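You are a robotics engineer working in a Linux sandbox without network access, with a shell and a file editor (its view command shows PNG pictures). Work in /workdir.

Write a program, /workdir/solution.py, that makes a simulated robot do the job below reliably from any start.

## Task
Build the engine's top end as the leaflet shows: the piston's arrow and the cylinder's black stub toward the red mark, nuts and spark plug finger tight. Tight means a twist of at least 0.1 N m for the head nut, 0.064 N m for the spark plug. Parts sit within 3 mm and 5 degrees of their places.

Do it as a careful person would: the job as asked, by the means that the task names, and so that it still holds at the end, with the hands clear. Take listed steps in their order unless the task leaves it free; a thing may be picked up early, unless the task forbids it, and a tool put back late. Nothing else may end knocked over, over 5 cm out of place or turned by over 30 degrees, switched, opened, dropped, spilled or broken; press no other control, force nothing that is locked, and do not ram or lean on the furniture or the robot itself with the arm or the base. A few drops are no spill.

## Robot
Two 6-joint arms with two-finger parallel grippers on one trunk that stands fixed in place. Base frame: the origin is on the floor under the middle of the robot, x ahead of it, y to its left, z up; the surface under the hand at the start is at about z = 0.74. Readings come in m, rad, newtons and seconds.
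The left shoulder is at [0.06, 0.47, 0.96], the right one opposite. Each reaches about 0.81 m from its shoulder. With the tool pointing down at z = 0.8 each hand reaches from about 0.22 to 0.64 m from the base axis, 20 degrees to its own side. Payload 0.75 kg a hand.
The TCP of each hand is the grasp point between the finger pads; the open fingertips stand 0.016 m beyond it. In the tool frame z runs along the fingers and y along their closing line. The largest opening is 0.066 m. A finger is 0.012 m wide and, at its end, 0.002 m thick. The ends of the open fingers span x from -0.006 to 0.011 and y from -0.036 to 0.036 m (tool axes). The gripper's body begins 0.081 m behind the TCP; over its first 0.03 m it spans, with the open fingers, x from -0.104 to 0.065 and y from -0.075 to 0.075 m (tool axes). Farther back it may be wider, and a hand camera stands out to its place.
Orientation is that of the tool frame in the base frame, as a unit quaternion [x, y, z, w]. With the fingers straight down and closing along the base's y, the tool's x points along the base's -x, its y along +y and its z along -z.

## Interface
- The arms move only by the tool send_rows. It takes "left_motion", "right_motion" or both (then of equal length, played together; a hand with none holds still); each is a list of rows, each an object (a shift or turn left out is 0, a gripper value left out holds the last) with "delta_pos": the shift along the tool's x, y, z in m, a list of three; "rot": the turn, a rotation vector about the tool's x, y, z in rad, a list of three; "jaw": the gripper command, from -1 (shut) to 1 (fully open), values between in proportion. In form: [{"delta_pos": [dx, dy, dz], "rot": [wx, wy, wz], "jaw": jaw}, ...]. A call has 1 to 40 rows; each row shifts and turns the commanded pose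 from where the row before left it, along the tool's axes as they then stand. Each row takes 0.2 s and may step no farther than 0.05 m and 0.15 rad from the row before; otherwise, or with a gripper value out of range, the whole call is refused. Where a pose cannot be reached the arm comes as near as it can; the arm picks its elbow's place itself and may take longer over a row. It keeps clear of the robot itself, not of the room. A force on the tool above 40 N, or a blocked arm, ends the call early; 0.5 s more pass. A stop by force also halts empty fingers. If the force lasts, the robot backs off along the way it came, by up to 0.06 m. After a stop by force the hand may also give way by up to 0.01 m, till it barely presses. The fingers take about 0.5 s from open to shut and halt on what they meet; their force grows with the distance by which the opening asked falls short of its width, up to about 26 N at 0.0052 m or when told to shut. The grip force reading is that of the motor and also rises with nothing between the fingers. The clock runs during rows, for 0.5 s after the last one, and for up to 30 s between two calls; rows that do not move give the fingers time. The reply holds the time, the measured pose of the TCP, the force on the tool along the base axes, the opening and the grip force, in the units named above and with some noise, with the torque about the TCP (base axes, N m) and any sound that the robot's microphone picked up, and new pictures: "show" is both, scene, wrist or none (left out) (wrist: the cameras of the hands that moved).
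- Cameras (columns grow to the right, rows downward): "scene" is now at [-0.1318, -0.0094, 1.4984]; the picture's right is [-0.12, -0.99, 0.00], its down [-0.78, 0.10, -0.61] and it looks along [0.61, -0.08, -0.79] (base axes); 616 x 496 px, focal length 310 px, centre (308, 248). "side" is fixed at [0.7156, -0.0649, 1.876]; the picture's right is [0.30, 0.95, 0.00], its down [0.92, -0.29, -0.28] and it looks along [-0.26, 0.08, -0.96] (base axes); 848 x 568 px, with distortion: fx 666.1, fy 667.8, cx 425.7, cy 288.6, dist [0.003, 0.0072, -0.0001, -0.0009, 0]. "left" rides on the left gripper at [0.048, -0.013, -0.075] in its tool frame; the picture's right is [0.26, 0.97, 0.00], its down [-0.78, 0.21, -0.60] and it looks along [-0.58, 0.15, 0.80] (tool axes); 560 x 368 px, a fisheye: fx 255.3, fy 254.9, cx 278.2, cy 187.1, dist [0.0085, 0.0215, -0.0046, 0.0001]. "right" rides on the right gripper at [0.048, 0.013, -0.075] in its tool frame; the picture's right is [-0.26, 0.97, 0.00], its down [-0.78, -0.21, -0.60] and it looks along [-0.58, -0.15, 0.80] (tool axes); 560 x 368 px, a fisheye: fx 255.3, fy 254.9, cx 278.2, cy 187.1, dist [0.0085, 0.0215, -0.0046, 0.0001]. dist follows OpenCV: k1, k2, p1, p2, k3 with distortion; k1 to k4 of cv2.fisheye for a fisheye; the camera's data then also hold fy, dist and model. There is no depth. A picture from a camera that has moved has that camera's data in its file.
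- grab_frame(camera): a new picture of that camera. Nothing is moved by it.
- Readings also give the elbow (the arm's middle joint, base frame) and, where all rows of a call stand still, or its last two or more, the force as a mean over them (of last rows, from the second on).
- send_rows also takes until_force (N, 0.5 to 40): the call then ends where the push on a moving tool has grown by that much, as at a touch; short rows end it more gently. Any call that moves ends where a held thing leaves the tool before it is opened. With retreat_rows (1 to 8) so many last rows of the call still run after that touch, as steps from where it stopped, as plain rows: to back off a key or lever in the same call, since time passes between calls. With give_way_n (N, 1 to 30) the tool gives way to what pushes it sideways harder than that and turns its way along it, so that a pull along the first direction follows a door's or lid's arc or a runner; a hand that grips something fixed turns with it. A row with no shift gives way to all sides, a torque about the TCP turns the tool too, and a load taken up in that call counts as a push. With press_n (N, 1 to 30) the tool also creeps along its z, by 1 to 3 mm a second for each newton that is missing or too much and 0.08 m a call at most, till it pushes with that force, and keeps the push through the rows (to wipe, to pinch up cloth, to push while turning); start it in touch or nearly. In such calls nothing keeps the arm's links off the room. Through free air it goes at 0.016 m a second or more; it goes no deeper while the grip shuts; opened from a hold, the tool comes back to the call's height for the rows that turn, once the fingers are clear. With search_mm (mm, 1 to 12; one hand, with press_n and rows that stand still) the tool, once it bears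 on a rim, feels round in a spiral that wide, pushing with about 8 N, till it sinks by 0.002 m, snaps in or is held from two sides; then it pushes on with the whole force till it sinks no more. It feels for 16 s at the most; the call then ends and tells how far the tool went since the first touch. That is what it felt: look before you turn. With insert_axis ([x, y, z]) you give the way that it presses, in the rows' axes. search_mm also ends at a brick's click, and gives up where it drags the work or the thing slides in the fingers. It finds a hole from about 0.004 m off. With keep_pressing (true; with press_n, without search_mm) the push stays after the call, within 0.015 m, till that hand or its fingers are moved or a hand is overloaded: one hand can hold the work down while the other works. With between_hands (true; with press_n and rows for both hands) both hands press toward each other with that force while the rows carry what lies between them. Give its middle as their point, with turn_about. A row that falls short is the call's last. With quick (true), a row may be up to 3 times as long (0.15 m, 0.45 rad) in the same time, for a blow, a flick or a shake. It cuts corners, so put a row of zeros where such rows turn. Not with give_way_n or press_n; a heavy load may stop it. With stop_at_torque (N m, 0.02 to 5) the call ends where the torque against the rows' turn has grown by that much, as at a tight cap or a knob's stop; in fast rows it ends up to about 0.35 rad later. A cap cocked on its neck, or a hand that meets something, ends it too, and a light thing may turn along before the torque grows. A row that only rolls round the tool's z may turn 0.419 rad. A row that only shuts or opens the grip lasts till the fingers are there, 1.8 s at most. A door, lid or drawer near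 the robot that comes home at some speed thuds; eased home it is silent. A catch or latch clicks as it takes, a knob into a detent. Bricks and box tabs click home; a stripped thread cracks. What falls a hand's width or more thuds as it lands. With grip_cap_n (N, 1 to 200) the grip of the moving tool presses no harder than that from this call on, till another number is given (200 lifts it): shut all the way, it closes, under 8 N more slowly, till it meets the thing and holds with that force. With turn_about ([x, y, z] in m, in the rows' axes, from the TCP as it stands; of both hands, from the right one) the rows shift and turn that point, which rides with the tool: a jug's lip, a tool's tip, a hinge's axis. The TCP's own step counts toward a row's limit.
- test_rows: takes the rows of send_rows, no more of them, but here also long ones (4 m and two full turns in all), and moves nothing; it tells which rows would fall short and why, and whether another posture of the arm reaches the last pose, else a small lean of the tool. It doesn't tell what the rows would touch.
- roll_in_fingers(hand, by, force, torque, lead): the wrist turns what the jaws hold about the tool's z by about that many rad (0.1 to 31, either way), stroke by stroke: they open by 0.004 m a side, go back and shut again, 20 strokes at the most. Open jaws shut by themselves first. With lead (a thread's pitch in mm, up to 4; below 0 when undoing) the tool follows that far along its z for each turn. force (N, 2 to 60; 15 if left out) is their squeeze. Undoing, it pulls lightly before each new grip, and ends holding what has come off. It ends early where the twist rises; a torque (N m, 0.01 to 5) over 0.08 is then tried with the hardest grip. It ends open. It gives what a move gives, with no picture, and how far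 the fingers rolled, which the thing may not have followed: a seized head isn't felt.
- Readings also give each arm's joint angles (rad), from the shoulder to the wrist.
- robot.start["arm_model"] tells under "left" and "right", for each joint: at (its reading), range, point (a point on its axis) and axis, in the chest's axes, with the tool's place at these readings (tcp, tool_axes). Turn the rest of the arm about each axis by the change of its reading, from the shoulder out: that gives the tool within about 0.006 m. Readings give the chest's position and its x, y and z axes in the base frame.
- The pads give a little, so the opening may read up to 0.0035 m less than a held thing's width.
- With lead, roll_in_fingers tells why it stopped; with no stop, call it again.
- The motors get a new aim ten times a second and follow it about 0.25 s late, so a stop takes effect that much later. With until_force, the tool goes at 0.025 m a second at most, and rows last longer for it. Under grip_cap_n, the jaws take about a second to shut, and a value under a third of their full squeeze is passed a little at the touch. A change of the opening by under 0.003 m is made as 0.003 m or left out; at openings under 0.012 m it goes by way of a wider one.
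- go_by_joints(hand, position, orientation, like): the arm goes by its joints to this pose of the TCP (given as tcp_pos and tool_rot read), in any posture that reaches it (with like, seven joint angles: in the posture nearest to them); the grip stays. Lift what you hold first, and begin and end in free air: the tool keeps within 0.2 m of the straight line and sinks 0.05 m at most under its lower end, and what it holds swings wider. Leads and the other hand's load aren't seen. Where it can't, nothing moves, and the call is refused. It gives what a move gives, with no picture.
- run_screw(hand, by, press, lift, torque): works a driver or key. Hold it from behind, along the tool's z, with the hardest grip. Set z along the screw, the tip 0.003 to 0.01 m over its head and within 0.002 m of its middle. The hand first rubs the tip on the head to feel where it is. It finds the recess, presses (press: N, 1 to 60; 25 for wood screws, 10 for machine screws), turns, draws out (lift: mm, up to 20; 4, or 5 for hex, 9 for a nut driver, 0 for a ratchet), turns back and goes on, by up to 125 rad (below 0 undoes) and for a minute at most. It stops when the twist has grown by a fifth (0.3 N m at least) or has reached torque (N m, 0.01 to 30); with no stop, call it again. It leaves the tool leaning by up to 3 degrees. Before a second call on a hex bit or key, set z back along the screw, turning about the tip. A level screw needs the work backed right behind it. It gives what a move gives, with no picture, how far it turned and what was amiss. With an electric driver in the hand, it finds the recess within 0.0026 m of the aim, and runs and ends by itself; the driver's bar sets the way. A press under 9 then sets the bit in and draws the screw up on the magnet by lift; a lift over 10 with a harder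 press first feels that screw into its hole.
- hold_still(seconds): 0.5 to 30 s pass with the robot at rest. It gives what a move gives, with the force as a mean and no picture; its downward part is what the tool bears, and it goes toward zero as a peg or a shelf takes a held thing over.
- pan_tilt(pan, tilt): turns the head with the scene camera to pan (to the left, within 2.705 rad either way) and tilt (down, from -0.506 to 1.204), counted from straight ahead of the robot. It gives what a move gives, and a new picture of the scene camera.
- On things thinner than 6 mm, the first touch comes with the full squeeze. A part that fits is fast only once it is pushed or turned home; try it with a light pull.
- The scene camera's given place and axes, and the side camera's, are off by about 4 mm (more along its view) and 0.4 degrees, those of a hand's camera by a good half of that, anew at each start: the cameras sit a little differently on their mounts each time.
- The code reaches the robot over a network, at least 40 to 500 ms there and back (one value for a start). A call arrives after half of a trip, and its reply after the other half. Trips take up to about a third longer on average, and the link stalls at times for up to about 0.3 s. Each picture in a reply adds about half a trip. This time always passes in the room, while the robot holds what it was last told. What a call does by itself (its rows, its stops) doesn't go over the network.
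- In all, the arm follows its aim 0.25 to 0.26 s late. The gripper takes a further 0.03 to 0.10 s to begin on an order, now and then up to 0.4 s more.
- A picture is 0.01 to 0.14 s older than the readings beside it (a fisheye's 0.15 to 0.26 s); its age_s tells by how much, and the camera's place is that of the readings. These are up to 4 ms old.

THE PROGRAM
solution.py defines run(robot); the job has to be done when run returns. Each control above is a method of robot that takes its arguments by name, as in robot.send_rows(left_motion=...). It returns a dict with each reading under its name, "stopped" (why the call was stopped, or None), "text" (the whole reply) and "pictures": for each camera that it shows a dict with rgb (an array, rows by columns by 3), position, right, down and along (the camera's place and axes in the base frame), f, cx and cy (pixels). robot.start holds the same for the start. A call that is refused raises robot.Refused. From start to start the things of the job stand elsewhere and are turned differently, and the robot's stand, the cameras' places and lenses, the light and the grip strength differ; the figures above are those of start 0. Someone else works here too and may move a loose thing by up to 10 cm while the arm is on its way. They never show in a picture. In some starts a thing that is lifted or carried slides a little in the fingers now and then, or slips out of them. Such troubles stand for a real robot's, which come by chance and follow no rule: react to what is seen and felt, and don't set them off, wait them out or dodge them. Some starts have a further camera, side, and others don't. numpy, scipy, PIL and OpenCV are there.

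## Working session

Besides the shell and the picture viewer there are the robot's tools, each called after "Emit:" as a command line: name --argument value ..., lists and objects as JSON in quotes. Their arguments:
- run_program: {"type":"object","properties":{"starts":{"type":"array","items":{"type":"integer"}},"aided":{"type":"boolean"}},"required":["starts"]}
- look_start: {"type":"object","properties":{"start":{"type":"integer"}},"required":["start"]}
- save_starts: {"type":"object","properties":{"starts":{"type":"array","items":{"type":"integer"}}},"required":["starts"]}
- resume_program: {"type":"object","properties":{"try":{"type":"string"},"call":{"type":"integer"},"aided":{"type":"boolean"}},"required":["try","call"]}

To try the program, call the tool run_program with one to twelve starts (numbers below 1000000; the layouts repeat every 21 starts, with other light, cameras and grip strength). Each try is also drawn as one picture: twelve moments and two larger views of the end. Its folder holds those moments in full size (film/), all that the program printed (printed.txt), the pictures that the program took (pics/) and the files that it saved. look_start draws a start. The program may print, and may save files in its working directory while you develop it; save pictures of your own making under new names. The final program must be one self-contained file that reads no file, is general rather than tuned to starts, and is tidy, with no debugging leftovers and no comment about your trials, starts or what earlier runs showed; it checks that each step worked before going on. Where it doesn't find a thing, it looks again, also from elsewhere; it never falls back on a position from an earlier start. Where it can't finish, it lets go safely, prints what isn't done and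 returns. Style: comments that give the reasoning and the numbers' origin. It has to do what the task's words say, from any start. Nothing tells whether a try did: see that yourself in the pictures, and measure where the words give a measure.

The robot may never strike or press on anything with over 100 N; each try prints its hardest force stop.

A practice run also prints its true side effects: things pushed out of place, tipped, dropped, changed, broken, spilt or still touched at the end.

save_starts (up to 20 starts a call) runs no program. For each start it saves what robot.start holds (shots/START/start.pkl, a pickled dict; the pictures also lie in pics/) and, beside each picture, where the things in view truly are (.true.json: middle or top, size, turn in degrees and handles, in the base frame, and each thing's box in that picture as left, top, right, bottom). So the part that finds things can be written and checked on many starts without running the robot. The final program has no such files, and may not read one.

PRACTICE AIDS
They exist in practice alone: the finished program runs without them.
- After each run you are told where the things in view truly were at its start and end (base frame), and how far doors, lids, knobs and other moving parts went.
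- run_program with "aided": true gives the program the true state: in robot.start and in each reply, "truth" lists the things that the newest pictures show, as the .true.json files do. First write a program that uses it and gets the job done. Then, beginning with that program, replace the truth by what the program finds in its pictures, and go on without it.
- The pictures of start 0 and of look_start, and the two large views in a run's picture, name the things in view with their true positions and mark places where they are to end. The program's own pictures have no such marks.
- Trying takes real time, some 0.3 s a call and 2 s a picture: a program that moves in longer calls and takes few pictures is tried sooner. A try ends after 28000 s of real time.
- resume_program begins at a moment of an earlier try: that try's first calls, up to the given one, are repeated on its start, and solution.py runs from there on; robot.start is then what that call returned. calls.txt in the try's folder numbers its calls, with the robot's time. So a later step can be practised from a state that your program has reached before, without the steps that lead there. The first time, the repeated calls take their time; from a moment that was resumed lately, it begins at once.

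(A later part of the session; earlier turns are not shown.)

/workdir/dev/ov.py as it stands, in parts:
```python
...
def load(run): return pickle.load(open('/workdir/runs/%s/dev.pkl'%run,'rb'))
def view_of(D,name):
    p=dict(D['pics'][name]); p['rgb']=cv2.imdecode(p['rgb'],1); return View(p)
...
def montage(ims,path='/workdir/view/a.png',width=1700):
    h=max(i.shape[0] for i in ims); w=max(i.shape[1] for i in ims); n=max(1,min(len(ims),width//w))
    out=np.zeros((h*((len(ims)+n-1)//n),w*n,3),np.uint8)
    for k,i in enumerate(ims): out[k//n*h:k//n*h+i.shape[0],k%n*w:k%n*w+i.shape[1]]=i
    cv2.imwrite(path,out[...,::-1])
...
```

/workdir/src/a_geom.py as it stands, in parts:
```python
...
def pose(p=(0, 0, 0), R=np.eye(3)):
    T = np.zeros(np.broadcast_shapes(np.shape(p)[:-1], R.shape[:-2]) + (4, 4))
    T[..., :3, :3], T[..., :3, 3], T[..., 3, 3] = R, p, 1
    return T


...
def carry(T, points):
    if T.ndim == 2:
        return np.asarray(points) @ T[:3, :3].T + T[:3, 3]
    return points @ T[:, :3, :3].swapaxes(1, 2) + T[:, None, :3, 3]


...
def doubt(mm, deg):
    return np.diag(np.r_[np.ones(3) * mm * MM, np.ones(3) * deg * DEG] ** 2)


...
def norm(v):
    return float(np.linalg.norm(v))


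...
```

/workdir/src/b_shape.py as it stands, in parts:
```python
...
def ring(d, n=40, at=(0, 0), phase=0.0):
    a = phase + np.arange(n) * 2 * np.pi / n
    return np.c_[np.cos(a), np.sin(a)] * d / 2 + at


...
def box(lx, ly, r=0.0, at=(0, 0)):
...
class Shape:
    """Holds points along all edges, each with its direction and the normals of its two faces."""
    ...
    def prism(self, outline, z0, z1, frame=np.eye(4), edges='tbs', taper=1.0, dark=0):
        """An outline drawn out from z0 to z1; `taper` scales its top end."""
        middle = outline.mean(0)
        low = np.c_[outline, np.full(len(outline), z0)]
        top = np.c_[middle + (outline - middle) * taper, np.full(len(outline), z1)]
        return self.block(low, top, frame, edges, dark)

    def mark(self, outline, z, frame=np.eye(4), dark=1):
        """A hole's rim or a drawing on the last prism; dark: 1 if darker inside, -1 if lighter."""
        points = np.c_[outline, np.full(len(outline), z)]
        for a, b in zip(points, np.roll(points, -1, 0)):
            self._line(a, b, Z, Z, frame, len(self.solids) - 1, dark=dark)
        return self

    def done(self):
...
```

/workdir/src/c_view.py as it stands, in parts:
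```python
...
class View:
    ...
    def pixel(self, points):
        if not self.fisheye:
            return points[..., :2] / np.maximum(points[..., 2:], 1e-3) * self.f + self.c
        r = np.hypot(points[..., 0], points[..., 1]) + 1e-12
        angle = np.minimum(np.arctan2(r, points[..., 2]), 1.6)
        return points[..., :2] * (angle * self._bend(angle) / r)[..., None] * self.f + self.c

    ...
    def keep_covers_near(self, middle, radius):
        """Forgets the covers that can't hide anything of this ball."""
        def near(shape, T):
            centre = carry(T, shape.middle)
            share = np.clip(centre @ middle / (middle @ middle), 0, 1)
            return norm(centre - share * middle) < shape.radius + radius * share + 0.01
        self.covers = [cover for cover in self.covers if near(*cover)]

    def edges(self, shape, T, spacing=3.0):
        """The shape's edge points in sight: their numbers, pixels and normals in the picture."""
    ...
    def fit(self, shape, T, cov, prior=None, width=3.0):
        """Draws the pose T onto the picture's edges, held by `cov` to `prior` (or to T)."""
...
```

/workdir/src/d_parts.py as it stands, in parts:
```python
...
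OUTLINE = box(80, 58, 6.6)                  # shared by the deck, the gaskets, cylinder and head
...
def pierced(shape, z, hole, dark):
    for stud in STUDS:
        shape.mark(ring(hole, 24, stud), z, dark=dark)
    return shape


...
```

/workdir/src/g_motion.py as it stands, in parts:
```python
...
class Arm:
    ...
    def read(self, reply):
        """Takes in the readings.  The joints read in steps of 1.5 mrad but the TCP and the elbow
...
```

```bash
cd /workdir; cat dev/ov.py dev/fitnut.py dev/plan.py; ls runs/014_start1 | head -30; grep -v "  fit\|settle" runs/014_start1/notes.txt | cut -c1-250 | sed -n 1,200p
```

```text
"""usage: ov.py run_start pic[:what] ... [-s scale] [-r radius_px] [-n]  overlay of the fits on the pictures"""
import sys,pickle,glob
exec(''.join(open(f).read() for f in sorted(glob.glob('/workdir/src/[a-y]_*.py'))))
np.set_printoptions(linewidth=200,suppress=True,precision=3)
def load(run): return pickle.load(open('/workdir/runs/%s/dev.pkl'%run,'rb'))
def view_of(D,name):
    p=dict(D['pics'][name]); p['rgb']=cv2.imdecode(p['rgb'],1); return View(p)
def overlay(D,name,what=None,scale=2,rad=None,plain=False,gain=1.0):
    v=view_of(D,name); fits=[f for f in D['fits'] if f['pic']==name]
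    im=cv2.resize(np.clip(255*(v.rgb/255.)**(1/gain),0,255).astype(np.uint8),None,fx=scale,fy=scale,interpolation=cv2.INTER_CUBIC)
    mid=None
    for f in fits:
        sh=eval(f['shape']); v.covers=[(eval(k),T) for k,T in f['covers'] if k]
        i,uv,n=v.edges(sh,f['T'],2.5)
        if what and what in f['what']: mid=v.pixel(carry(f['T'],sh.middle if f['what']!='engine' else np.array([0,0,.13])))
        if plain: continue
        for p in (uv+0.5)*scale-0.5: cv2.circle(im,(int(round(p[0])),int(round(p[1]))),0 if scale<4 else 1,(0,255,0) if f['good'] else (255,0,0),-1)
    if rad and mid is not None:
        c=(np.clip(mid,rad,[v.width-rad,v.height-rad])*scale).astype(int); r=int(rad*scale); im=im[max(c[1]-r,0):c[1]+r,max(c[0]-r,0):c[0]+r].copy()
    cv2.putText(im,name,(4,14),0,0.5,(255,255,0),1); return im
def montage(ims,path='/workdir/view/a.png',width=1700):
    h=max(i.shape[0] for i in ims); w=max(i.shape[1] for i in ims); n=max(1,min(len(ims),width//w))
    out=np.zeros((h*((len(ims)+n-1)//n),w*n,3),np.uint8)
    for k,i in enumerate(ims): out[k//n*h:k//n*h+i.shape[0],k%n*w:k%n*w+i.shape[1]]=i
    cv2.imwrite(path,out[...,::-1])
if __name__=='__main__':
    import argparse
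    ap=argparse.ArgumentParser(); ap.add_argument('items',nargs='+'); ap.add_argument('-s',type=float,default=1.4); ap.add_argument('-r',type=int); ap.add_argument('-n',action='store_true'); ap.add_argument('-g',type=float,default=1.0); ap.add_argument('-w')
    a=ap.parse_args(); ims=[]
    for it in a.items:
        if '_start' in it: D=load(it); continue
        name,_,what=it.partition(':')
        for nm in ([name] if '_' in name else [k for k in D['pics'] if k.startswith('%03d_'%int(name))]):
            ims.append(overlay(D,nm,what or a.w,a.s,a.r,a.n,a.g))
    montage(ims)
exec(open('/workdir/dev/ov.py').read().split("if __name__")[0])
items=[]
for run in ('010_start13','010_start8'):
    D=load(run); seen=set()
    for f in D['fits']:
        if f['what']=='nut' and f['pic'] not in seen:
            seen.add(f['pic']); v=view_of(D,f['pic']); v.covers=[(eval(k),T) for k,T in f['covers'] if k]
            items.append([v,f['T']@pose(R=rz(np.pi/6))])
def shape(p):
    s = Shape().prism(ring(p['fl'], 32), 0, p['fh'], edges='bso').mark(ring(7.8, 24), 0, UNDER)
    s.prism(ring(p['fl'],32),p['fh'],p['ch'],edges='',taper=0.78)
    s.prism(hexagon(p['af']), p['ch']-0.5, p['hz'], edges='stb')
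    return s.prism(hexagon(p['af']), p['hz'], p['h'], edges='', taper=0.87).mark(hexagon(p['hole']), p['h']).done()
P=dict(fl=16.7,fh=1.2,ch=3.0,af=13,hz=15.2,h=16,hole=7.2)
def score(p,keep=False):
    sh=shape(p); tot=[]
    for it in items:
        f=it[0].fit(sh,it[1],doubt(0.7,np.array([2,2,6])),width=1.7 if keep else 1.0); tot.append(f.score)
        if keep: it[1]=f.T
    return np.array(tot)
score(P,True); print(score(P,True).round(2))
for rnd in range(3):
    for k in P:
        if k in('h',): continue
        c=[(score({**P,k:P[k]+d}).mean(),P[k]+d) for d in (-0.6,-0.3,0,0.3,0.6) if not(k=='hz' and P[k]+d>15.9) and P[k]+d>0.1]
        P[k]=round(max(c)[1],2)
    print(P,score(P,True).round(2))
ims=[]; sh=shape(P)
for v,T in items:
    im=cv2.resize(v.rgb,None,fx=6,fy=6,interpolation=cv2.INTER_CUBIC); i,uv,n=v.edges(sh,T,1.5)
    for p in (uv+0.5)*6-0.5: cv2.circle(im,(int(round(p[0])),int(round(p[1]))),1,(0,255,0),-1)
    c=(v.pixel(carry(T,sh.middle))*6).astype(int); ims.append(im[c[1]-140:c[1]+140,c[0]-140:c[0]+140])
montage(ims)
import sys,pickle,glob,time
exec(''.join(open(f).read() for f in sorted(glob.glob('/workdir/src/[a-y]_*.py'))+['/workdir/dev/harness.py']))
import json,os
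def truth_of(n):
    truth=[]
    for m in (n%21,n%21+21):
        for f in glob.glob('/workdir/shots/%d/pics/*.true.json'%m): t=json.load(open(f)); truth+=t if isinstance(t,list) else t['things']
    return truth
class Rb: pass
def bare(n):
    r=Rb(); r.start=pickle.load(open('/workdir/shots/%d/start.pkl'%n,'rb')); return Job(r)
def fake(n):
    job=bare(n); E=json.load(open('/workdir/dev/engines.json'))[str(n%21)]
    job.engine=Thing(job.belief,ENGINE,pose((*E,TABLE),rz(-np.pi/2)),flat_doubt(1,1)); job.things.append(job.engine)
    job.room.append((Shape().prism(box(300,900),0,300,edges='').done(),pose((E[0]+0.37,0.35,TABLE),ry(0.25))))
    job.room.append((Shape().prism(box(2000,100),0,1500,edges='').done(),pose((0.5,-0.70,0))))
    from_truth(job,truth_of(n))
    for a in job.arms: a.error[:]=0; a.q=job.home(a); a._pose=None; a.halt()
    return job
calls.txt
dev.pkl
film
film.png
notes.txt
pics
printed.txt
snap_copper_304.b64
snap_cylinder_269.b64
snap_gasket_112.b64
snap_head_342.b64
snap_nut0_545.b64
snap_pin_204.b64
snap_piston_150.b64
snap_setup_54.b64
solution.py
   3    5 engine [ 0.466 -0.036  0.74 ] -90.29
  12   33 cal left [ 1.606 -0.765  0.256 -5.159 -0.05   1.035] [ 0.     0.722 -2.403  3.696  1.731  0.   ] [ 0.466 -0.049  0.74 ]
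  21   62 cal right [-0.734 -0.987 -0.368  0.4    1.432 -1.88 ] [0.    1.766 2.818 4.239 3.702 0.   ] [ 0.463 -0.049  0.74 ]
  24   68 SWEEP 024_left 0.848 0.837
  27   75 SWEEP 027_right 0.6966 0.6726
  29   81 SWEEP 029_right 0.5969 0.5504
  31   87 SWEEP 031_right 0.5173 0.4385
  33   93 SWEEP 033_right 0.4546 0.3711
  36  100 SWEEP 036_left 0.3688 0.2652
  38  104 SWEEP 038_left 0.3088 0.217
  40  110 SWEEP 040_left 0.2627 0.1778
  42  114 SWEEP 042_left 0.2306 0.1422
  44  119 SWEEP 044_left 0.2006 0.1081
  47  128 SWEEP 047_right 0.1619 0.07259
  49  134 SWEEP 049_right 0.1429 0.06148
  51  141 SWEEP 051_right 0.1255 0.04741
  53  146 SWEEP 053_right 0.1141 0.04593
  54  148 SNAP setup
  54  148 ===== gasket
  58  158 fetch base gasket direct inf 1.473 [0.24828515825202815, inf] TRUE [-375.  -59.   23.] yaw -113.0 tilt 0 est-true [ 0.1 -2.1  2.2]
  68  182 grip base gasket left at[-21.   0.  -2.] az0 p45 width 0.0574 off [-0.0 -0.4 0.2 -0.2 -0.5 0.0] [0.1 -0.5 0.6 -0.2 -0.6 -0.0]
  71  188 hand over 2.241 [ 0.36 -0.04  0.98] at[-3.  0. -2.] az180 p55
  84  228 grip base gasket right at[-3.  0. -2.] az180 p55 width 0.0574 off [0.8 -0.1 1.0 -0.3 0.3 0.2] [0.5 -0.1 1.6 -0.1 0.1 0.3]
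  87  235 bring base gasket 2.384
  96  265 align [0.5 -0.6 -0.6 -0.2 0.2 0.2] sd [0.4 0.2 0.2 0.2 0.1 0.3] TRUE [ -3.  -0. 176.] yaw -90.0 tilt 0 est-true [-0.2 -3.5  0.9]
 101  283 align [0.0 -0.6 0.0 -0.3 -0.1 0.2] sd [0.4 0.2 0.2 0.2 0.1 0.3] TRUE [ -4.  -2. 177.] yaw -90.0 tilt 0 est-true [ 1.  -3.9  0.6]
 103  287 enter base gasket (0, 0) short -0.7418 [0.5 0.5 -8.7 -0.1 -0.2 0.4] TRUE [ -3.   0. 164.] yaw -90.0 tilt 0 est-true [ 0.4 -3.3  0.8]
 104  291 advance F 0 [0.3 0.5 43.7 -0.0 0.0 0.2]
 105  293 advance F 0 [0.4 0.2 23.2 0.1 0.1 0.1]
 106  296 advance F 0 [0.4 0.1 3.8 0.1 0.3 0.0]
 107  297 advance F 0 [0.1 -0.3 0.5 -0.0 0.4 0.0]
 108  299 sunk 0.0004826 [-0.5 -0.5 8.2 0.1 -0.0 -0.2] TRUE [ -4.  -1. 101.] yaw -90.0 tilt 0 est-true [ 0.7 -3.2  0.2]
 112  307 placed [-0.5 -0.5 0.2 0.2 0.1 0.1] TRUE [-4. -1. 93.] yaw -90.0 tilt 0 est-true [ 0.7 -3.3  0.2]
 112  307 SNAP gasket
 112  307 ===== piston
 115  320 route fails at 0.025 right [[ 0.93   0.518  1.807 -0.015  0.466  0.038]
 [ 1.255  0.845  1.357 -0.781  1.144  2.057]] [0.018 0.02 ]
 117  327 fetch piston direct 2.821 1.201 [0.3340271404800116, 0.2873817550231843] TRUE [  9. -89.  21.] yaw -133.0 tilt 14 est-true [-1.  -1.3  0. ]
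 118  329 route fails at 0.025 right [[ 1.253  0.856  1.359 -0.792  1.146  2.072]
 [ 1.065  0.47   1.797 -0.553  0.556  0.666]] [0.015 0.03 ]
 129  358 grip piston right at[-1.  0. 26.] az180 p15 width 0.0342 off [0.5 -0.4 -0.6 0.2 0.1 0.5] [-1.3 -0.3 0.2 0.1 -0.1 0.5]
 132  364 bring piston 2.414
 140  395 align [-0.3 0.0 -0.7 -0.3 0.1 -0.1] sd [0.3 0.2 0.2 0.2 0.2 0.5] TRUE [ -2.  -0. 154.] yaw -90.0 tilt 1 est-true [ 0.4 -2.   0.4]
 142  399 enter piston (0, 0) short -1.128 [0.2 -0.3 -9.1 -0.5 -0.1 -0.0] TRUE [ -2.  -1. 141.] yaw -90.0 tilt 1 est-true [ 0.3 -2.4  1. ]
 143  402 advance F 0 [-0.4 0.2 1.9 -0.6 0.0 -0.0]
 144  404 advance F 0 [-0.5 0.4 1.6 -0.6 0.1 -0.1]
 145  405 advance F 0 [-0.3 0.3 1.0 -0.6 0.0 -0.1]
 146  406 sunk 0.001023 [-0.0 0.1 4.7 -0.7 -0.1 -0.1] TRUE [ -2.  -1. 131.] yaw -90.0 tilt 1 est-true [ 0.9 -2.1  0.3]
 150  415 placed [0.3 0.5 0.0 0.2 -0.4 0.3] TRUE [ -2.  -1. 126.] yaw -90.0 tilt 0 est-true [ 1.  -2.2  0.6]
 150  415 SNAP piston
 150  415 ===== pin
 155  432 fetch pin direct 1.234 0.1413 [0.9674920375672607, inf] TRUE [-262. -103.   25.] yaw -113.0 tilt 90 est-true [ 0.7 -0.6  0.7]
 165  459 grip pin left at[10.  0. -2.] az0 p-30 width 0.0084 off [0.2 -0.4 -0.7 -0.1 -0.5 -0.3] [0.4 -0.5 -0.1 -0.1 -0.4 -0.2]
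 168  466 bring pin 0.1379
 172  482 hole [  0.536 -17.22  125.507] [0.4 0.5 0.3 0.2 -0.2 0.6]
 177  501 align [0.1 0.6 0.7 0.3 1.1 -0.3] sd [0.2 0.2 0.2 2.7 0.9 0.5] TRUE [ -2. -38. 126.] yaw 89.0 tilt 87 est-true [ 0.2 -2.6  0.5]
 180  511 align [-0.1 0.2 0.3 0.0 0.8 -0.1] sd [0.2 0.2 0.2 2.7 0.8 0.5] TRUE [ -2. -38. 125.] yaw 90.0 tilt 88 est-true [ 0.3 -2.4  0.9]
 182  515 enter pin (0, 0) short -0.381 [-7.4 -0.2 -0.3 0.0 0.3 -0.3] TRUE [ -2. -26. 125.] yaw 90.0 tilt 88 est-true [-0.3 -2.4  0.3]
 183  518 advance F 0 [-0.1 0.4 0.1 0.3 0.3 0.1]
 184  519 pin in -7.545e-05 [-0.3 -1.3 -1.8 1.0 -0.8 -0.7] TRUE [ -2. -17. 125.] yaw 90.0 tilt 88 est-true [ 0.3 -1.7 -1.7] TRUE [ -2.  -0. 126.] yaw -90.0 tilt 0 est-true [ 0.8 -2.5  0.9]
 188  528 pin let go [-1.1 -1.8 -0.8 0.7 -0.3 -2.5] TRUE [ -2. -17. 125.] yaw 91.0 tilt 90 est-true [ 1.1 -0.9 -1.1]
 202  570 push 0 [-0.638 -0.207  0.028] TRUE [ -2.   0. 125.] yaw 90.0 tilt 90 est-true [-17.2  -2.7   0.5]
 204  575 pushed TRUE [ -2.   1. 125.] yaw 90.0 tilt 90 est-true [-1.4 -2.3  0.7]
 204  575 SNAP pin
 204  575 ===== cylinder
 210  596 fetch cylinder direct inf 0.4464 [0.5696794418538925, inf] TRUE [-293.   85.   36.] yaw -28.0 tilt 0 est-true [-3.4  0.3  3.4]
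 210  596 relay left 2.355 at[ 1.  0. 35.] az0 p5 [0.324 0.04  0.74 ] -90
 221  626 grip cylinder left at[ 1.  0. 35.] az0 p5 width 0.0577 off [0.5 0.6 0.3 -0.3 -0.0 -0.3] [-0.6 0.6 0.4 -0.2 -0.1 -0.4]
 227  643 put at [1.8 2.0 1.1 0.4 0.0 0.2]
 234  664 fetch cylinder direct 1.217 0.4464 [0.5468743955642541, 0.6275019509605008] TRUE [ -81. -137.   27.] yaw -90.0 tilt 0 est-true [1.5 3.6 0.8]
 245  692 grip cylinder right at[-4.  0. 36.] az0 p-25 width 0.0577 off [-0.3 0.3 0.6 0.2 -0.1 0.4] [0.5 0.7 0.6 0.1 0.1 0.4]
 248  698 bring cylinder 0.5363
 258  735 align [-0.3 -0.3 -0.1 -0.4 0.1 0.3] sd [0.3 0.4 0.3 0.2 0.2 0.2] TRUE [  2.  -0. 204.] yaw -90.0 tilt 0 est-true [0.2 2.6 0. ]
 260  739 enter cylinder (0, 0) short 1.195 [-0.0 -0.1 -6.8 -0.4 0.1 0.2] TRUE [  3.  -0. 193.] yaw -90.0 tilt 0 est-true [0.5 3.3 0.3]
 261  743 advance F 0 [-0.3 0.6 55.0 -0.3 0.2 0.1]
 262  745 advance F 0 [0.4 0.2 35.8 -0.3 0.2 0.1]
 263  748 advance F 0 [-0.0 -0.1 16.6 -0.3 0.2 0.1]
 264  750 advance F 0 [-0.6 0.2 1.1 -0.4 0.4 0.1]
 265  752 sunk 0.001115 [-0.6 0.5 0.1 -0.4 -0.0 0.2] TRUE [  3.   0. 120.] yaw -90.0 tilt 0 est-true [0.5 3.1 0.8]
 269  760 placed [-0.1 0.8 0.6 0.3 -0.2 0.4] TRUE [  3.  -1. 120.] yaw -90.0 tilt 0 est-true [1.5 2.7 1.3]
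 269  760 SNAP cylinder
 269  760 ===== copper
 274  777 fetch head gasket direct 1.229 0.8119 [inf, 0.24745069031125927] TRUE [199. -82.  23.] yaw -91.0 tilt 0 est-true [-0.8 -1.3  0.7]
 275  779 route fails at 0.025 right [[ 0.357  0.229  2.215  0.597  0.58  -1.52 ]
 [ 0.808  0.607  1.577 -0.306  1.296 -0.614]] [0.03  0.019]
 285  808 grip head gasket right at[ 2. -0. -3.] az180 p-25 width 0.0574 off [0.5 0.2 0.2 0.1 -0.0 0.2] [1.3 -0.1 0.5 0.2 0.2 0.2]
 288  814 bring head gasket 0.8824
 296  846 align [0.1 -0.0 -0.5 0.3 0.1 0.1] sd [0.3 0.2 0.3 0.3 0.3 0.2] TRUE [ -2.  -1. 175.] yaw 90.0 tilt 0 est-true [ 0.5 -2.3  2.3]
 298  850 enter head gasket (0, 0) short -1.278 [-0.5 0.4 -9.3 0.0 0.3 -0.0] TRUE [ -2.  -1. 163.] yaw 90.0 tilt 0 est-true [ 0.2 -2.9  1.5]
 299  853 advance F 0 [-0.2 -0.2 -0.2 0.0 0.3 -0.1]
 300  854 sunk -0.0002345 [-0.1 -0.0 7.3 -0.3 0.7 -0.1] TRUE [ -2.  -1. 155.] yaw 90.0 tilt 0 est-true [ 0.6 -2.4  0.7]
 304  863 placed [-0.5 1.0 1.0 -0.9 0.3 0.2] TRUE [ -1.  -2. 148.] yaw 90.0 tilt 0 est-true [ 0.6 -1.8  1.4]
 304  863 SNAP copper
 304  863 ===== head
 309  882 fetch head direct 1.967 0.8807 [inf, 1.0263015241631732] TRUE [310. 190.  10.] yaw 68.0 tilt 0 est-true [-3.  -3.1  1.8]
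 319  907 grip head right at[ 1. -0.  6.] az180 p-30 width 0.0577 off [-0.1 -0.1 -0.3 0.3 0.2 0.0] [0.8 1.7 -0.0 -0.2 0.3 0.4]
 322  914 bring head 0.7604
 330  944 align [0.1 0.0 0.8 -0.4 0.3 0.0] sd [0.4 0.2 0.4 0.2 0.2 0.2] TRUE [ -2.  -1. 186.] yaw 90.0 tilt 1 est-true [ 0.4 -1.9  3. ]
 332  948 enter head (0, 0) short 0.4255 [-0.2 -0.1 -7.6 -0.5 0.3 -0.1] TRUE [ -2.  -1. 174.] yaw 90.0 tilt 1 est-true [ 0.6 -2.2  2.7]
 333  952 advance F 0 [1.1 -0.3 4.4 -0.3 0.0 0.0]
 334  953 advance F 0 [1.1 -0.6 4.3 -0.1 -0.1 -0.1]
 335  954 advance F 0 [1.1 -0.5 4.3 -0.0 -0.2 -0.2]
 336  957 advance F 3 [1.2 -0.6 3.5 0.0 -0.3 -0.4]
 337  958 advance F 6 [1.1 -0.8 3.2 0.2 -0.4 -0.5]
 338  960 sunk 0.003164 [0.7 -0.6 2.5 0.9 0.3 -0.4] TRUE [ -3.   0. 160.] yaw 90.0 tilt 0 est-true [ 0.5 -2.2  2.5]
 342  969 placed [0.2 -0.6 3.4 -1.1 0.4 -0.7] TRUE [ -3.   0. 160.] yaw 90.0 tilt 0 est-true [ 0.1 -2.8  3.4]
 342  969 SNAP head
 342  969 ===== nut0
 347  987 fetch nut direct 1.155 0.2612 [0.9763847996930206, 0.4897815720489071] TRUE [  69. -149.    8.] yaw 32.0 tilt 0 est-true [-0.2  0.1 -0.9]
 357 1014 grip nut right at[1. 1. 9.] az60 p40 width 0.0122 off [0.1 -0.2 0.1 0.7 0.1 -0.6] [-0.7 -0.7 0.6 0.7 0.1 -0.6]
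 360 1020 first stroke 0.3518 1 -230
 361 1022 bring nut 0.4003
 368 1044 align [-0.4 -0.3 0.2 -0.1 -0.4 0.2] sd [0.3 0.4 0.2 0.9 0.7 1.0] TRUE [ 23.  21. 184.] yaw 11.0 tilt 3 est-true [-0.2 -3.6  1.4]
 370 1048 set on [-1.5 -2.3 -0.5 -3.9 1.0 -0.3] TRUE [ 24.  21. 179.] yaw 12.0 tilt 0 est-true [-0.  -4.3  1.7]
 373 1058 align [0.2 -0.2 -1.1 0.2 0.6 0.9] sd [0.3 0.4 0.2 0.9 0.7 1.0] TRUE [ 22.  21. 183.] yaw 13.0 tilt 4 est-true [ 0.3 -4.1  1.1]
 375 1063 set on [0.9 0.3 1.3 -0.5 -0.4 -0.3] TRUE [ 21.  21. 181.] yaw 12.0 tilt 4 est-true [ 0.4 -4.2  1.5]
 378 1070 align [-0.0 -0.3 -0.9 0.4 -0.2 0.5] sd [0.3 0.5 0.2 0.9 0.7 1.0] TRUE [ 22.  22. 183.] yaw 13.0 tilt 5 est-true [-0.  -4.4  1.3]
 380 1074 set on [2.6 -1.2 1.1 0.4 -1.0 0.3] TRUE [ 22.  23. 181.] yaw 12.0 tilt 5 est-true [ 0.7 -3.5  1.2]
 384 1086 align [-0.3 -0.6 -0.1 0.6 -0.1 0.6] sd [0.3 0.5 0.2 0.9 0.7 1.0] TRUE [ 23.  20. 184.] yaw 12.0 tilt 5 est-true [ 0.2 -3.8  1. ]
 386 1091 set on [-1.2 -1.7 -0.8 -3.0 1.6 0.5] TRUE [ 24.  21. 179.] yaw 12.0 tilt 0 est-true [-0.  -3.7  1.4]
 388 1104 turned [-0.9 0.6 -1.4 -0.4 -0.2 -119.9] 0.0122
 390 1108 pulled [-1.3 0.4 -1.3 -1.2 -0.6 -119.9] TRUE [ 24.  20. 179.] yaw -109.0 tilt 0 est-true [-0.3 -2.4  0.9] 0.0122
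 393 1116 strokes 2.038 1 -170 at[ 1.  0. 11.] az0 p15
 403 1154 stroke 0 off [0.4 -0.3 0.2 -0.2 0.0 0.1] 12.2/-0.09 end [0.2 -0.8 1.4 0.5 0.1 -0.1] z 170.9 yaw -2 TRUE [ 24.  20. 179.] yaw 13
 405 1168 stroke 1 off [-0.8 0.9 -0.6 -0.5 0.0 -0.1] 12.2/-0.04 end [-1.0 -0.6 0.1 0.5 -0.3 0.1] z 170.5 yaw 0 TRUE [ 24.  20. 178.] yaw 10
 407 1182 stroke 2 off [-0.1 0.1 0.3 -0.0 0.1 -0.1] 12.2/-0.07 end [-0.7 -0.7 0.7 0.6 0.2 0.2] z 170.1 yaw 0 TRUE [ 24.  19. 178.] yaw -1
 410 1196 stroke 3 off [0.3 0.2 -0.1 -0.4 0.2 0.3] 12.2/-0.06 end [-0.1 -0.5 0.4 0.5 -0.1 -0.1] z 169.6 yaw -2 TRUE [ 24.  20. 177.] yaw 13
 412 1210 stroke 4 off [-0.6 -0.7 -0.4 -0.1 -0.2 0.0] 12.2/-0.03 end [-1.3 -0.8 0.6 0.2 -0.0 -0.3] z 169.2 yaw 0 TRUE [ 24.  20. 177.] yaw 10
 414 1224 stroke 5 off [-0.7 0.1 0.2 -0.0 -0.0 -0.2] 12.2/-0.05 end [-0.9 -0.8 0.5 0.2 -0.3 0.0] z 168.8 yaw 0 TRUE [ 24.  19. 176.] yaw -1
 417 1238 stroke 6 off [0.1 -0.6 0.7 0.2 -0.0 0.2] 12.2/-0.02 end [-0.3 -0.3 1.0 0.5 -0.1 -0.2] z 168.3 yaw -2 TRUE [ 24.  20. 176.] yaw 13
 419 1252 stroke 7 off [-0.3 -0.7 0.0 -0.1 0.0 -0.1] 12.2/-0.04 end [-0.8 -0.8 0.4 0.2 -0.2 -0.4] z 167.9 yaw 0 TRUE [ 24.  19. 176.] yaw 11
 421 1265 stroke 8 off [0.6 -0.5 0.4 -0.0 0.0 0.1] 12.2/-0.01 end [0.3 -0.6 0.6 0.2 -0.2 -0.3] z 167.5 yaw 0 TRUE [ 24.  20. 175.] yaw -1
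 424 1280 stroke 9 off [0.6 0.6 0.5 -0.2 0.3 0.1] 12.2/-0.05 end [0.3 -0.7 1.0 0.2 -0.0 -0.4] z 167.1 yaw -2 TRUE [ 24.  20. 175.] yaw 13
 426 1294 stroke 10 off [0.2 -1.0 0.5 0.1 -0.3 0.1] 12.2/-0.09 end [-0.2 -0.8 1.4 0.0 -0.4 -0.1] z 166.6 yaw 0 TRUE [ 24.  20. 174.] yaw 10
 428 1307 stroke 11 off [0.5 0.6 0.4 0.3 0.0 -0.1] 12.2/-0.00 end [0.2 -0.6 1.0 0.3 0.1 -0.1] z 166.2 yaw 0 TRUE [ 24.  20. 174.] yaw -1
 431 1322 stroke 12 off [0.2 0.4 -0.1 -0.0 -0.0 -0.0] 12.2/-0.04 end [-0.3 -0.6 0.3 0.6 -0.1 -0.1] z 165.9 yaw -3 TRUE [ 24.  20. 174.] yaw 13
 433 1336 stroke 13 off [-0.5 0.2 -0.6 -0.1 0.2 0.0] 12.2/-0.01 end [-1.2 -0.9 0.1 0.2 -0.2 0.1] z 165.5 yaw 0 TRUE [ 24.  19. 173.] yaw 10
 435 1350 stroke 14 off [-0.4 0.3 0.4 -0.0 -0.2 0.1] 12.2/-0.01 end [-1.0 -0.8 1.0 0.4 -0.1 0.1] z 165.1 yaw 0 TRUE [ 24.  19. 173.] yaw -1
 438 1364 stroke 15 off [-0.5 0.4 0.6 0.1 -0.1 -0.1] 12.2/-0.00 end [-1.0 -0.7 1.5 0.3 -0.2 -0.0] z 164.6 yaw -3 TRUE [ 24.  19. 172.] yaw 13
 440 1379 stroke 16 off [-0.1 -0.7 0.4 -0.2 0.1 -0.1] 12.2/-0.17 end [-0.8 -0.7 1.3 0.3 -0.0 -0.7] z 164.2 yaw 0 TRUE [ 24.  20. 172.] yaw 11
 442 1392 stroke 17 off [-0.6 0.3 -0.1 -0.0 -0.2 -0.0] 13.6/-0.03 end [-1.7 -0.7 0.4 0.1 -0.5 -0.0] z 163.8 yaw 0 TRUE [ 24.  20. 172.] yaw -8
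 459 1422 stroke 18 off [-0.3 -0.4 0.6 0.0 -0.1 0.2] 13.0/0.07 12.2/0.01 12.2/-0.34 13.0/-0.28 13.6/-0.22 13.9/-0.12 13.9/-0.08 13.3/0.01 12.8/0.11 12.2/-0.12 12.5/-0.33 13.3/-0.22 13.6/-0.18 13.9/-0.12 13.6/-0.06 end [-0.5 -0.7 0.8 0.3 -0.1 -0.3] z 
 476 1453 stroke 19 off [0.4 -0.8 0.4 0.0 -0.2 -0.1] 13.0/0.06 12.2/0.15 12.2/-0.26 12.8/-0.30 13.6/-0.21 13.9/-0.11 13.9/-0.06 13.6/0.02 12.8/0.07 12.2/0.01 12.5/-0.35 13.3/-0.27 13.6/-0.25 13.9/-0.19 13.6/-0.09 end [-0.2 -0.9 0.6 0.3 -0.3 -0.3] z 1
 493 1484 stroke 20 off [0.8 -0.4 0.3 0.1 0.1 0.0] 13.3/0.06 12.5/0.08 12.2/-0.21 12.8/-0.31 13.3/-0.30 13.9/-0.17 13.9/-0.08 13.6/-0.02 13.0/0.03 12.2/0.06 12.5/-0.32 13.0/-0.24 13.6/-0.24 13.9/-0.19 13.9/-0.08 end [-0.4 -0.7 0.7 0.3 -0.1 -0.6] z 16
 510 1514 stroke 21 off [0.7 -0.3 -0.2 0.0 -0.2 0.1] 13.3/0.01 12.8/0.04 12.2/-0.11 12.5/-0.30 13.3/-0.28 13.6/-0.20 13.9/-0.15 13.6/-0.03 13.3/0.02 12.5/0.09 12.2/-0.27 12.8/-0.31 13.6/-0.26 13.9/-0.17 13.9/-0.12 end [-1.4 -0.8 0.6 0.3 -0.3 -0.2] z 
 527 1545 stroke 22 off [0.2 -0.4 -0.7 0.0 0.0 0.0] 13.6/-0.02 12.8/0.05 12.2/0.02 12.5/-0.37 13.3/-0.25 13.6/-0.19 13.9/-0.09 13.6/-0.06 13.3/0.03 12.5/0.09 12.2/-0.28 12.8/-0.31 13.3/-0.25 13.9/-0.20 13.9/-0.13 end [-1.2 -0.7 0.2 0.3 -0.1 -0.4] z 1
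 544 1575 stroke 23 off [0.2 -0.1 0.4 0.1 -0.1 -0.0] 13.6/-0.02 13.0/0.04 12.2/0.09 12.2/-0.30 13.0/-0.26 13.6/-0.19 13.9/-0.16 13.9/-0.05 13.3/0.00 12.8/0.08 12.2/-0.14 12.5/-0.29 13.3/-0.24 13.6/-0.22 13.9/-0.12 end [-1.1 -0.9 0.5 0.4 -0.1 -0.6] z 
 545 1580 SNAP nut0
 545 1580 ===== plug
 555 1615 TROUBLE the plug isn't where it was
 565 1651 TROUBLE the plug isn't where it was
 565 1651 EXC Trouble("the plug isn't where it was") at inspect:1358 < fetch:1540 < start_thread:1795 < screw:1889 < <lambda>:2031 < main:2038
 565 1651 END cpu 64.86
```

View /workdir/start0/pics/000_scene.png

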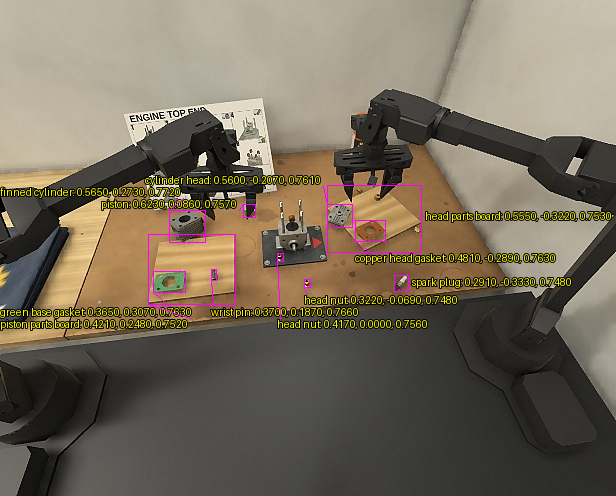

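```bash
cd /workdir; python - <<'E'
exec(open('/workdir/dev/ov.py').read().split("if __name__")[0])
import os
for run in sorted(os.listdir('runs')):
    if not os.path.exists('runs/%s/dev.pkl'%run): continue
    if run<'013': continue
    D=load(run)
    for w in('head','plug'):
        L=[(f['pic'],round(f['score'],2),int(norm(f['T'][:3,3])*1e3)) for f in D['fits'] if f['what']==w]
        if L: print(run,w,L[:26])
E
python dev/ov.py 014_start1 307 309 330 338 342 014_start5 -w head -s 4 -r 70 -n -g 1.3
```

```text
013_start5 head [('300_right', 0.64, 179), ('302_right', 0.66, 176), ('306_right', 0.01, 147)]
014_start1 head [('307_right', 0.55, 171), ('309_right', 0.49, 168), ('313_right', 0.75, 148), ('316_right', 0.72, 129), ('322_right', 0.68, 114), ('325_right', 0.7, 114), ('325_left', 0.31, 186), ('330_right', 0.67, 114), ('330_left', 0.26, 185), ('332_right', 0.66, 114), ('332_left', 0.29, 187), ('338_right', 0.67, 114), ('338_left', 0.33, 189), ('342_right', 0.65, 160), ('342_left', 0.25, 189)]
014_start1 plug [('549_right', 0.23, 150), ('551_right', 0.28, 128), ('553_right', 0.07, 155), ('555_right', 0.09, 203), ('559_right', 0.18, 150), ('561_right', 0.28, 129), ('563_right', 0.06, 156), ('565_right', 0.08, 203)]
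014_start5 head [('387_right', 0.62, 177), ('389_right', 0.67, 177), ('394_right', 0.73, 143), ('396_right', 0.73, 121), ('404_right', 0.66, 108), ('407_right', 0.71, 108), ('407_left', 0.27, 186), ('411_right', 0.69, 108), ('411_left', 0.32, 185), ('413_right', 0.68, 108), ('413_left', 0.36, 186), ('419_right', 0.7, 108), ('419_left', 0.37, 187), ('423_right', 0.71, 156), ('423_left', 0.34, 186)]
```

View /workdir/view/a.png

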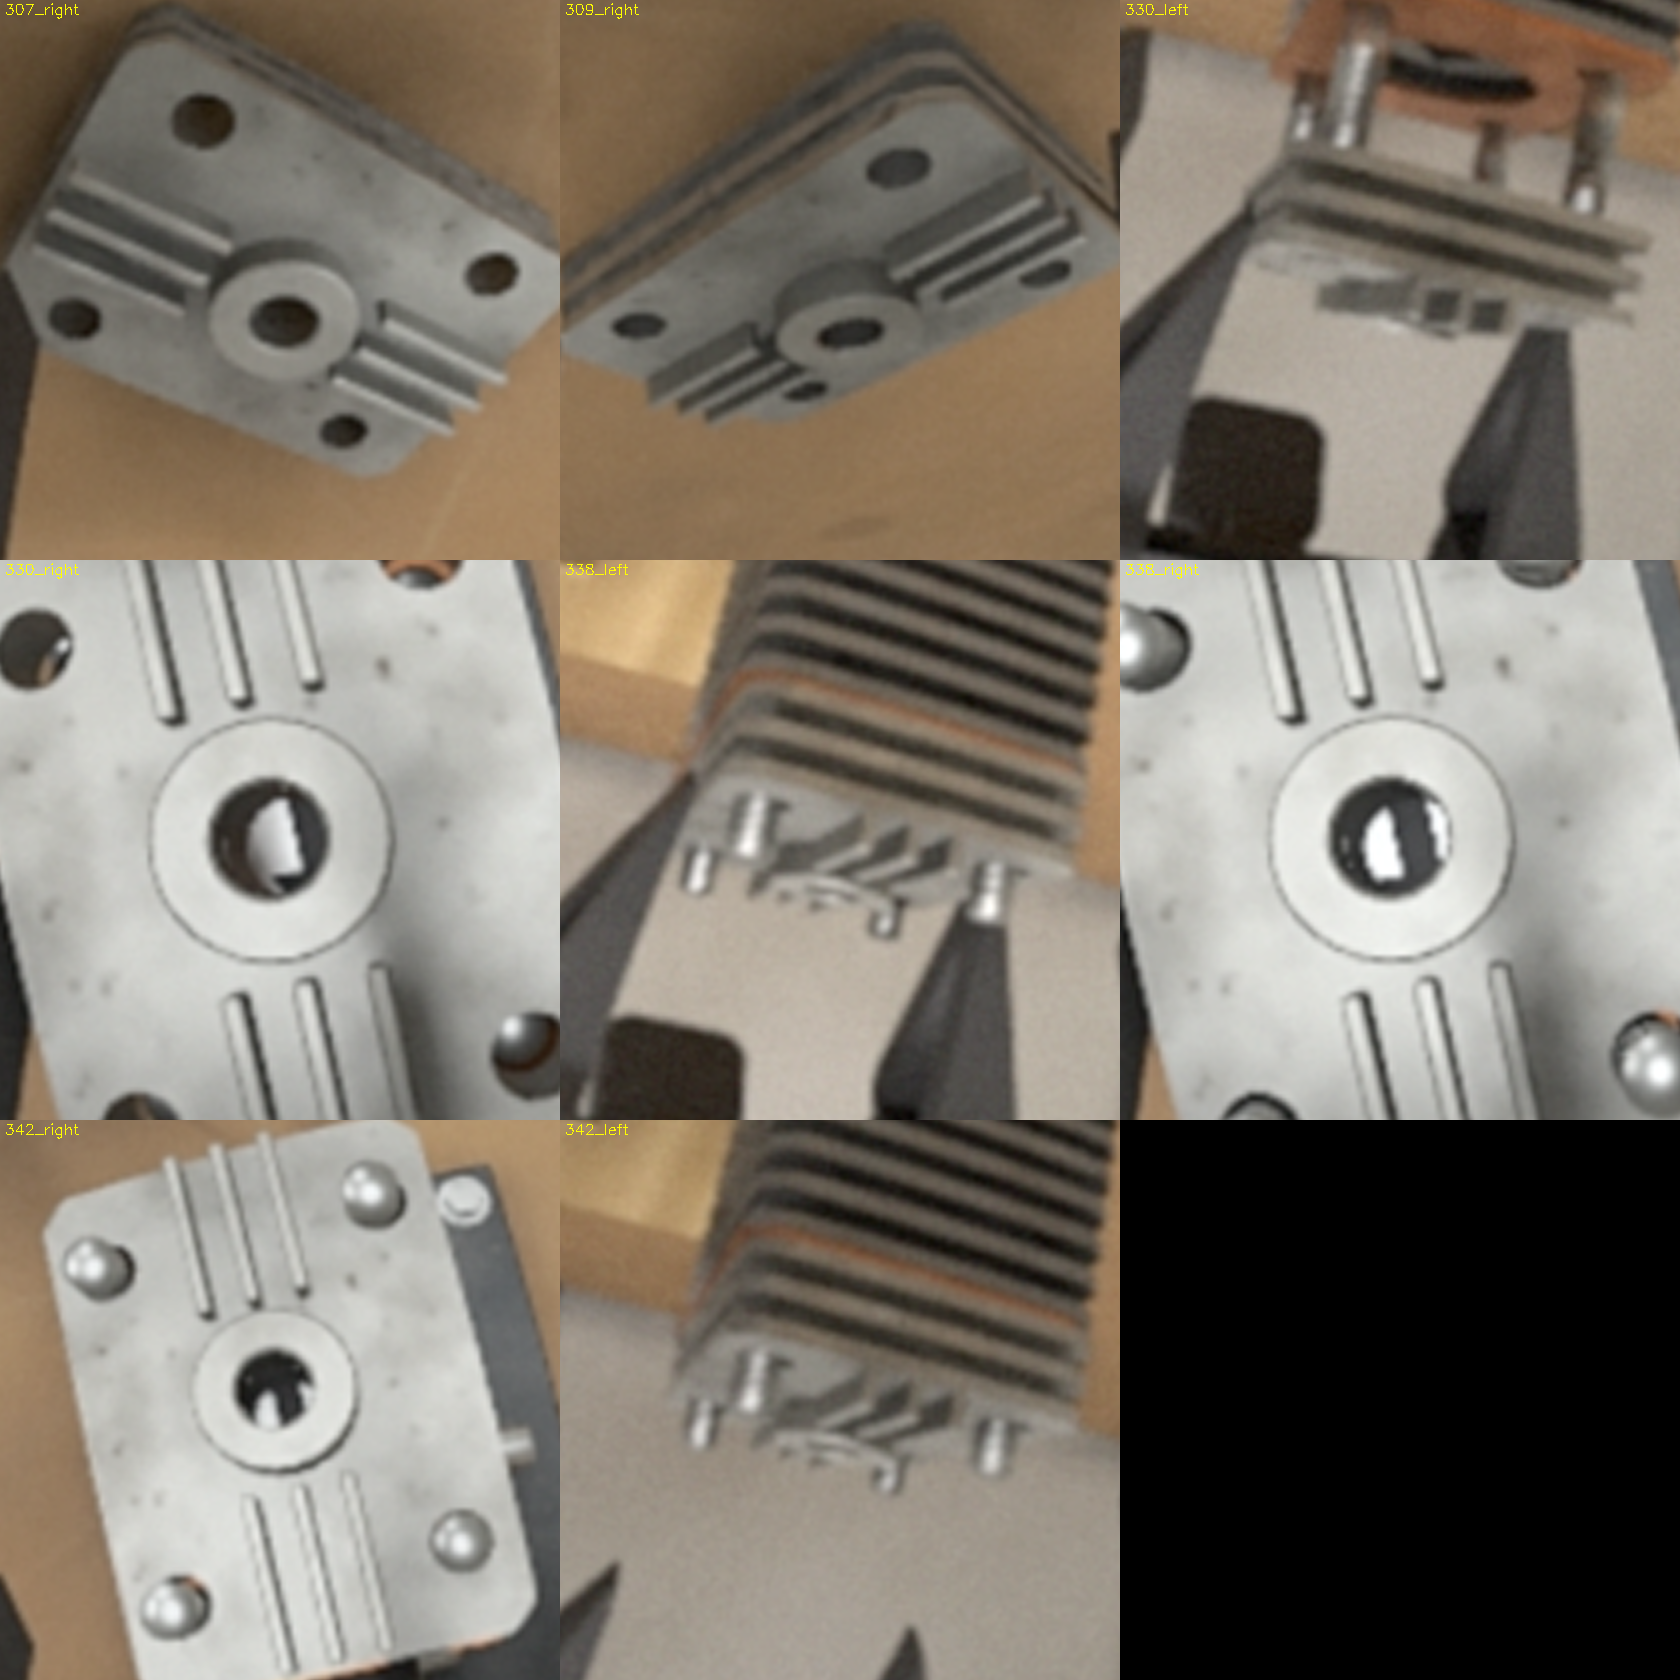

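```bash
cd /workdir; cat > dev/fitmodel.py <<'E'
exec(open('/workdir/dev/ov.py').read().split("if __name__")[0])
def gather(runs,what,fix=lambda f:f['T']):
    items=[]
    for run in runs:
        D=load(run); seen={}
        for f in D['fits']:
            if f['what']==what: seen[f['pic']]=f
        for f in seen.values():
            v=view_of(D,f['pic']); v.covers=[(eval(k),T) for k,T in f['covers'] if k]
            T=fix(f)
            v.keep_covers_near(T[:3,3],0.08); v.name=run[-2:]+f['pic']; items.append([v,T])
    return items
def descend(items,shape,P,cov,fixed=(),steps=(-0.8,-0.4,0,0.4,0.8),rounds=3):
    def score(p,keep=False):
        sh=shape(p); tot=[]
        for it in items:
            f=it[0].fit(sh,it[1],cov,width=2.3 if keep else 1.0); tot.append(f.score)
            if keep: it[1]=f.T
        return np.array(tot)
    score(P,True); print(score(P,True).round(2))
    for rnd in range(rounds):
        for k in P:
            if k in fixed: continue
            P[k]=round(max((score({**P,k:P[k]+d/(1+rnd*0.5)}).mean()-1e-4*abs(d),P[k]+d/(1+rnd*0.5)) for d in steps if P[k]+d>0.1)[1],2)
        print(P,score(P,True).round(2),flush=True)
def show(items,sh,s=4,r=70):
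    ims=[]
    for v,T in items:
        im=cv2.resize(v.rgb,None,fx=s,fy=s,interpolation=cv2.INTER_CUBIC); i,uv,n=v.edges(sh,T,2.5)
        for p in (uv+0.5)*s-0.5: cv2.circle(im,(int(round(p[0])),int(round(p[1]))),1,(0,255,0),-1)
        c=(np.clip(v.pixel(carry(T,sh.middle)),r,[v.width-r,v.height-r])*s).astype(int); im=im[c[1]-r*s:c[1]+r*s,c[0]-r*s:c[0]+r*s].copy(); cv2.putText(im,v.name,(4,14),0,0.5,(255,255,0),1); ims.append(im)
    montage(ims)
E
cat > dev/fithead.py <<'E'
exec(open('/workdir/dev/fitmodel.py').read())
items=gather(['014_start1','014_start5','013_start5'],'head',lambda f:f['T']@pose((0,0,-0.0025)) if f['good'] else f['prior']@pose((0,0,-0.0025)))
items=[it for it in items if it[0].name[2:] in '307_right 309_right 316_right 330_left 338_left 342_left 342_right 387_right 389_right 394_right 411_left 419_left 423_right 423_left 300_right 302_right'.split()]
def shape(p):
    s=Shape().prism(box(62,50,6),0,p['t'],edges='')
    s.prism(OUTLINE,0,p['a']).prism(OUTLINE,p['b'],p['c']).prism(OUTLINE,p['d'],p['t'])
    pierced(s,p['t'],p['hole'],1)
    s.prism(ring(p['boss']),p['t'],p['bz']).mark(ring(p['bore']),p['bz'])
    for x in (-1,1):
        for y in (-1,0,1): s.prism(box(p['f1']-p['f0'],p['fw'],at=(x*(p['f1']+p['f0'])/2,y*p['fy'])),p['t'],p['fz'],edges='tso')
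    return s.done()
P=dict(a=3,b=6,c=9,d=12,t=15.2,hole=8.4,boss=22.2,bz=21,bore=10.4,f0=13.2,f1=38.7,fw=1.4,fy=6.9,fz=22)
descend(items,shape,P,doubt(1.5,1.0))
show(items[:9],shape(P))
E
time python dev/fithead.py
```

```text
[0.46 0.47 0.75 0.56 0.53 0.65 0.47 0.48 0.52 0.76 0.66 0.63 0.72 0.47 0.47 0.52]
{'a': 2.6, 'b': 6.0, 'c': 9.0, 'd': 12.4, 't': 15.2, 'hole': 8.8, 'boss': 21.8, 'bz': 21.8, 'bore': 11.2, 'f0': 13.6, 'f1': 38.7, 'fw': 1.0, 'fy': 6.9, 'fz': 21.6} [0.46 0.5  0.83 0.58 0.57 0.71 0.48 0.51 0.55 0.86 0.69 0.66 0.73 0.47 0.5  0.55]
{'a': 2.6, 'b': 6.0, 'c': 9.0, 'd': 12.4, 't': 15.2, 'hole': 8.8, 'boss': 22.33, 'bz': 21.53, 'bore': 11.2, 'f0': 13.07, 'f1': 38.7, 'fw': 1.0, 'fy': 6.9, 'fz': 21.6} [0.47 0.51 0.8  0.59 0.56 0.7  0.48 0.51 0.56 0.83 0.69 0.66 0.73 0.47 0.5  0.56]
{'a': 2.8, 'b': 6.0, 'c': 8.8, 'd': 12.4, 't': 15.2, 'hole': 8.8, 'boss': 22.53, 'bz': 21.53, 'bore': 11.0, 'f0': 13.07, 'f1': 38.7, 'fw': 1.0, 'fy': 6.9, 'fz': 21.6} [0.48 0.51 0.79 0.58 0.55 0.71 0.49 0.51 0.56 0.82 0.71 0.66 0.73 0.47 0.5  0.56]
real	1m21.610s
user	1m21.375s
sys	0m0.280s
```

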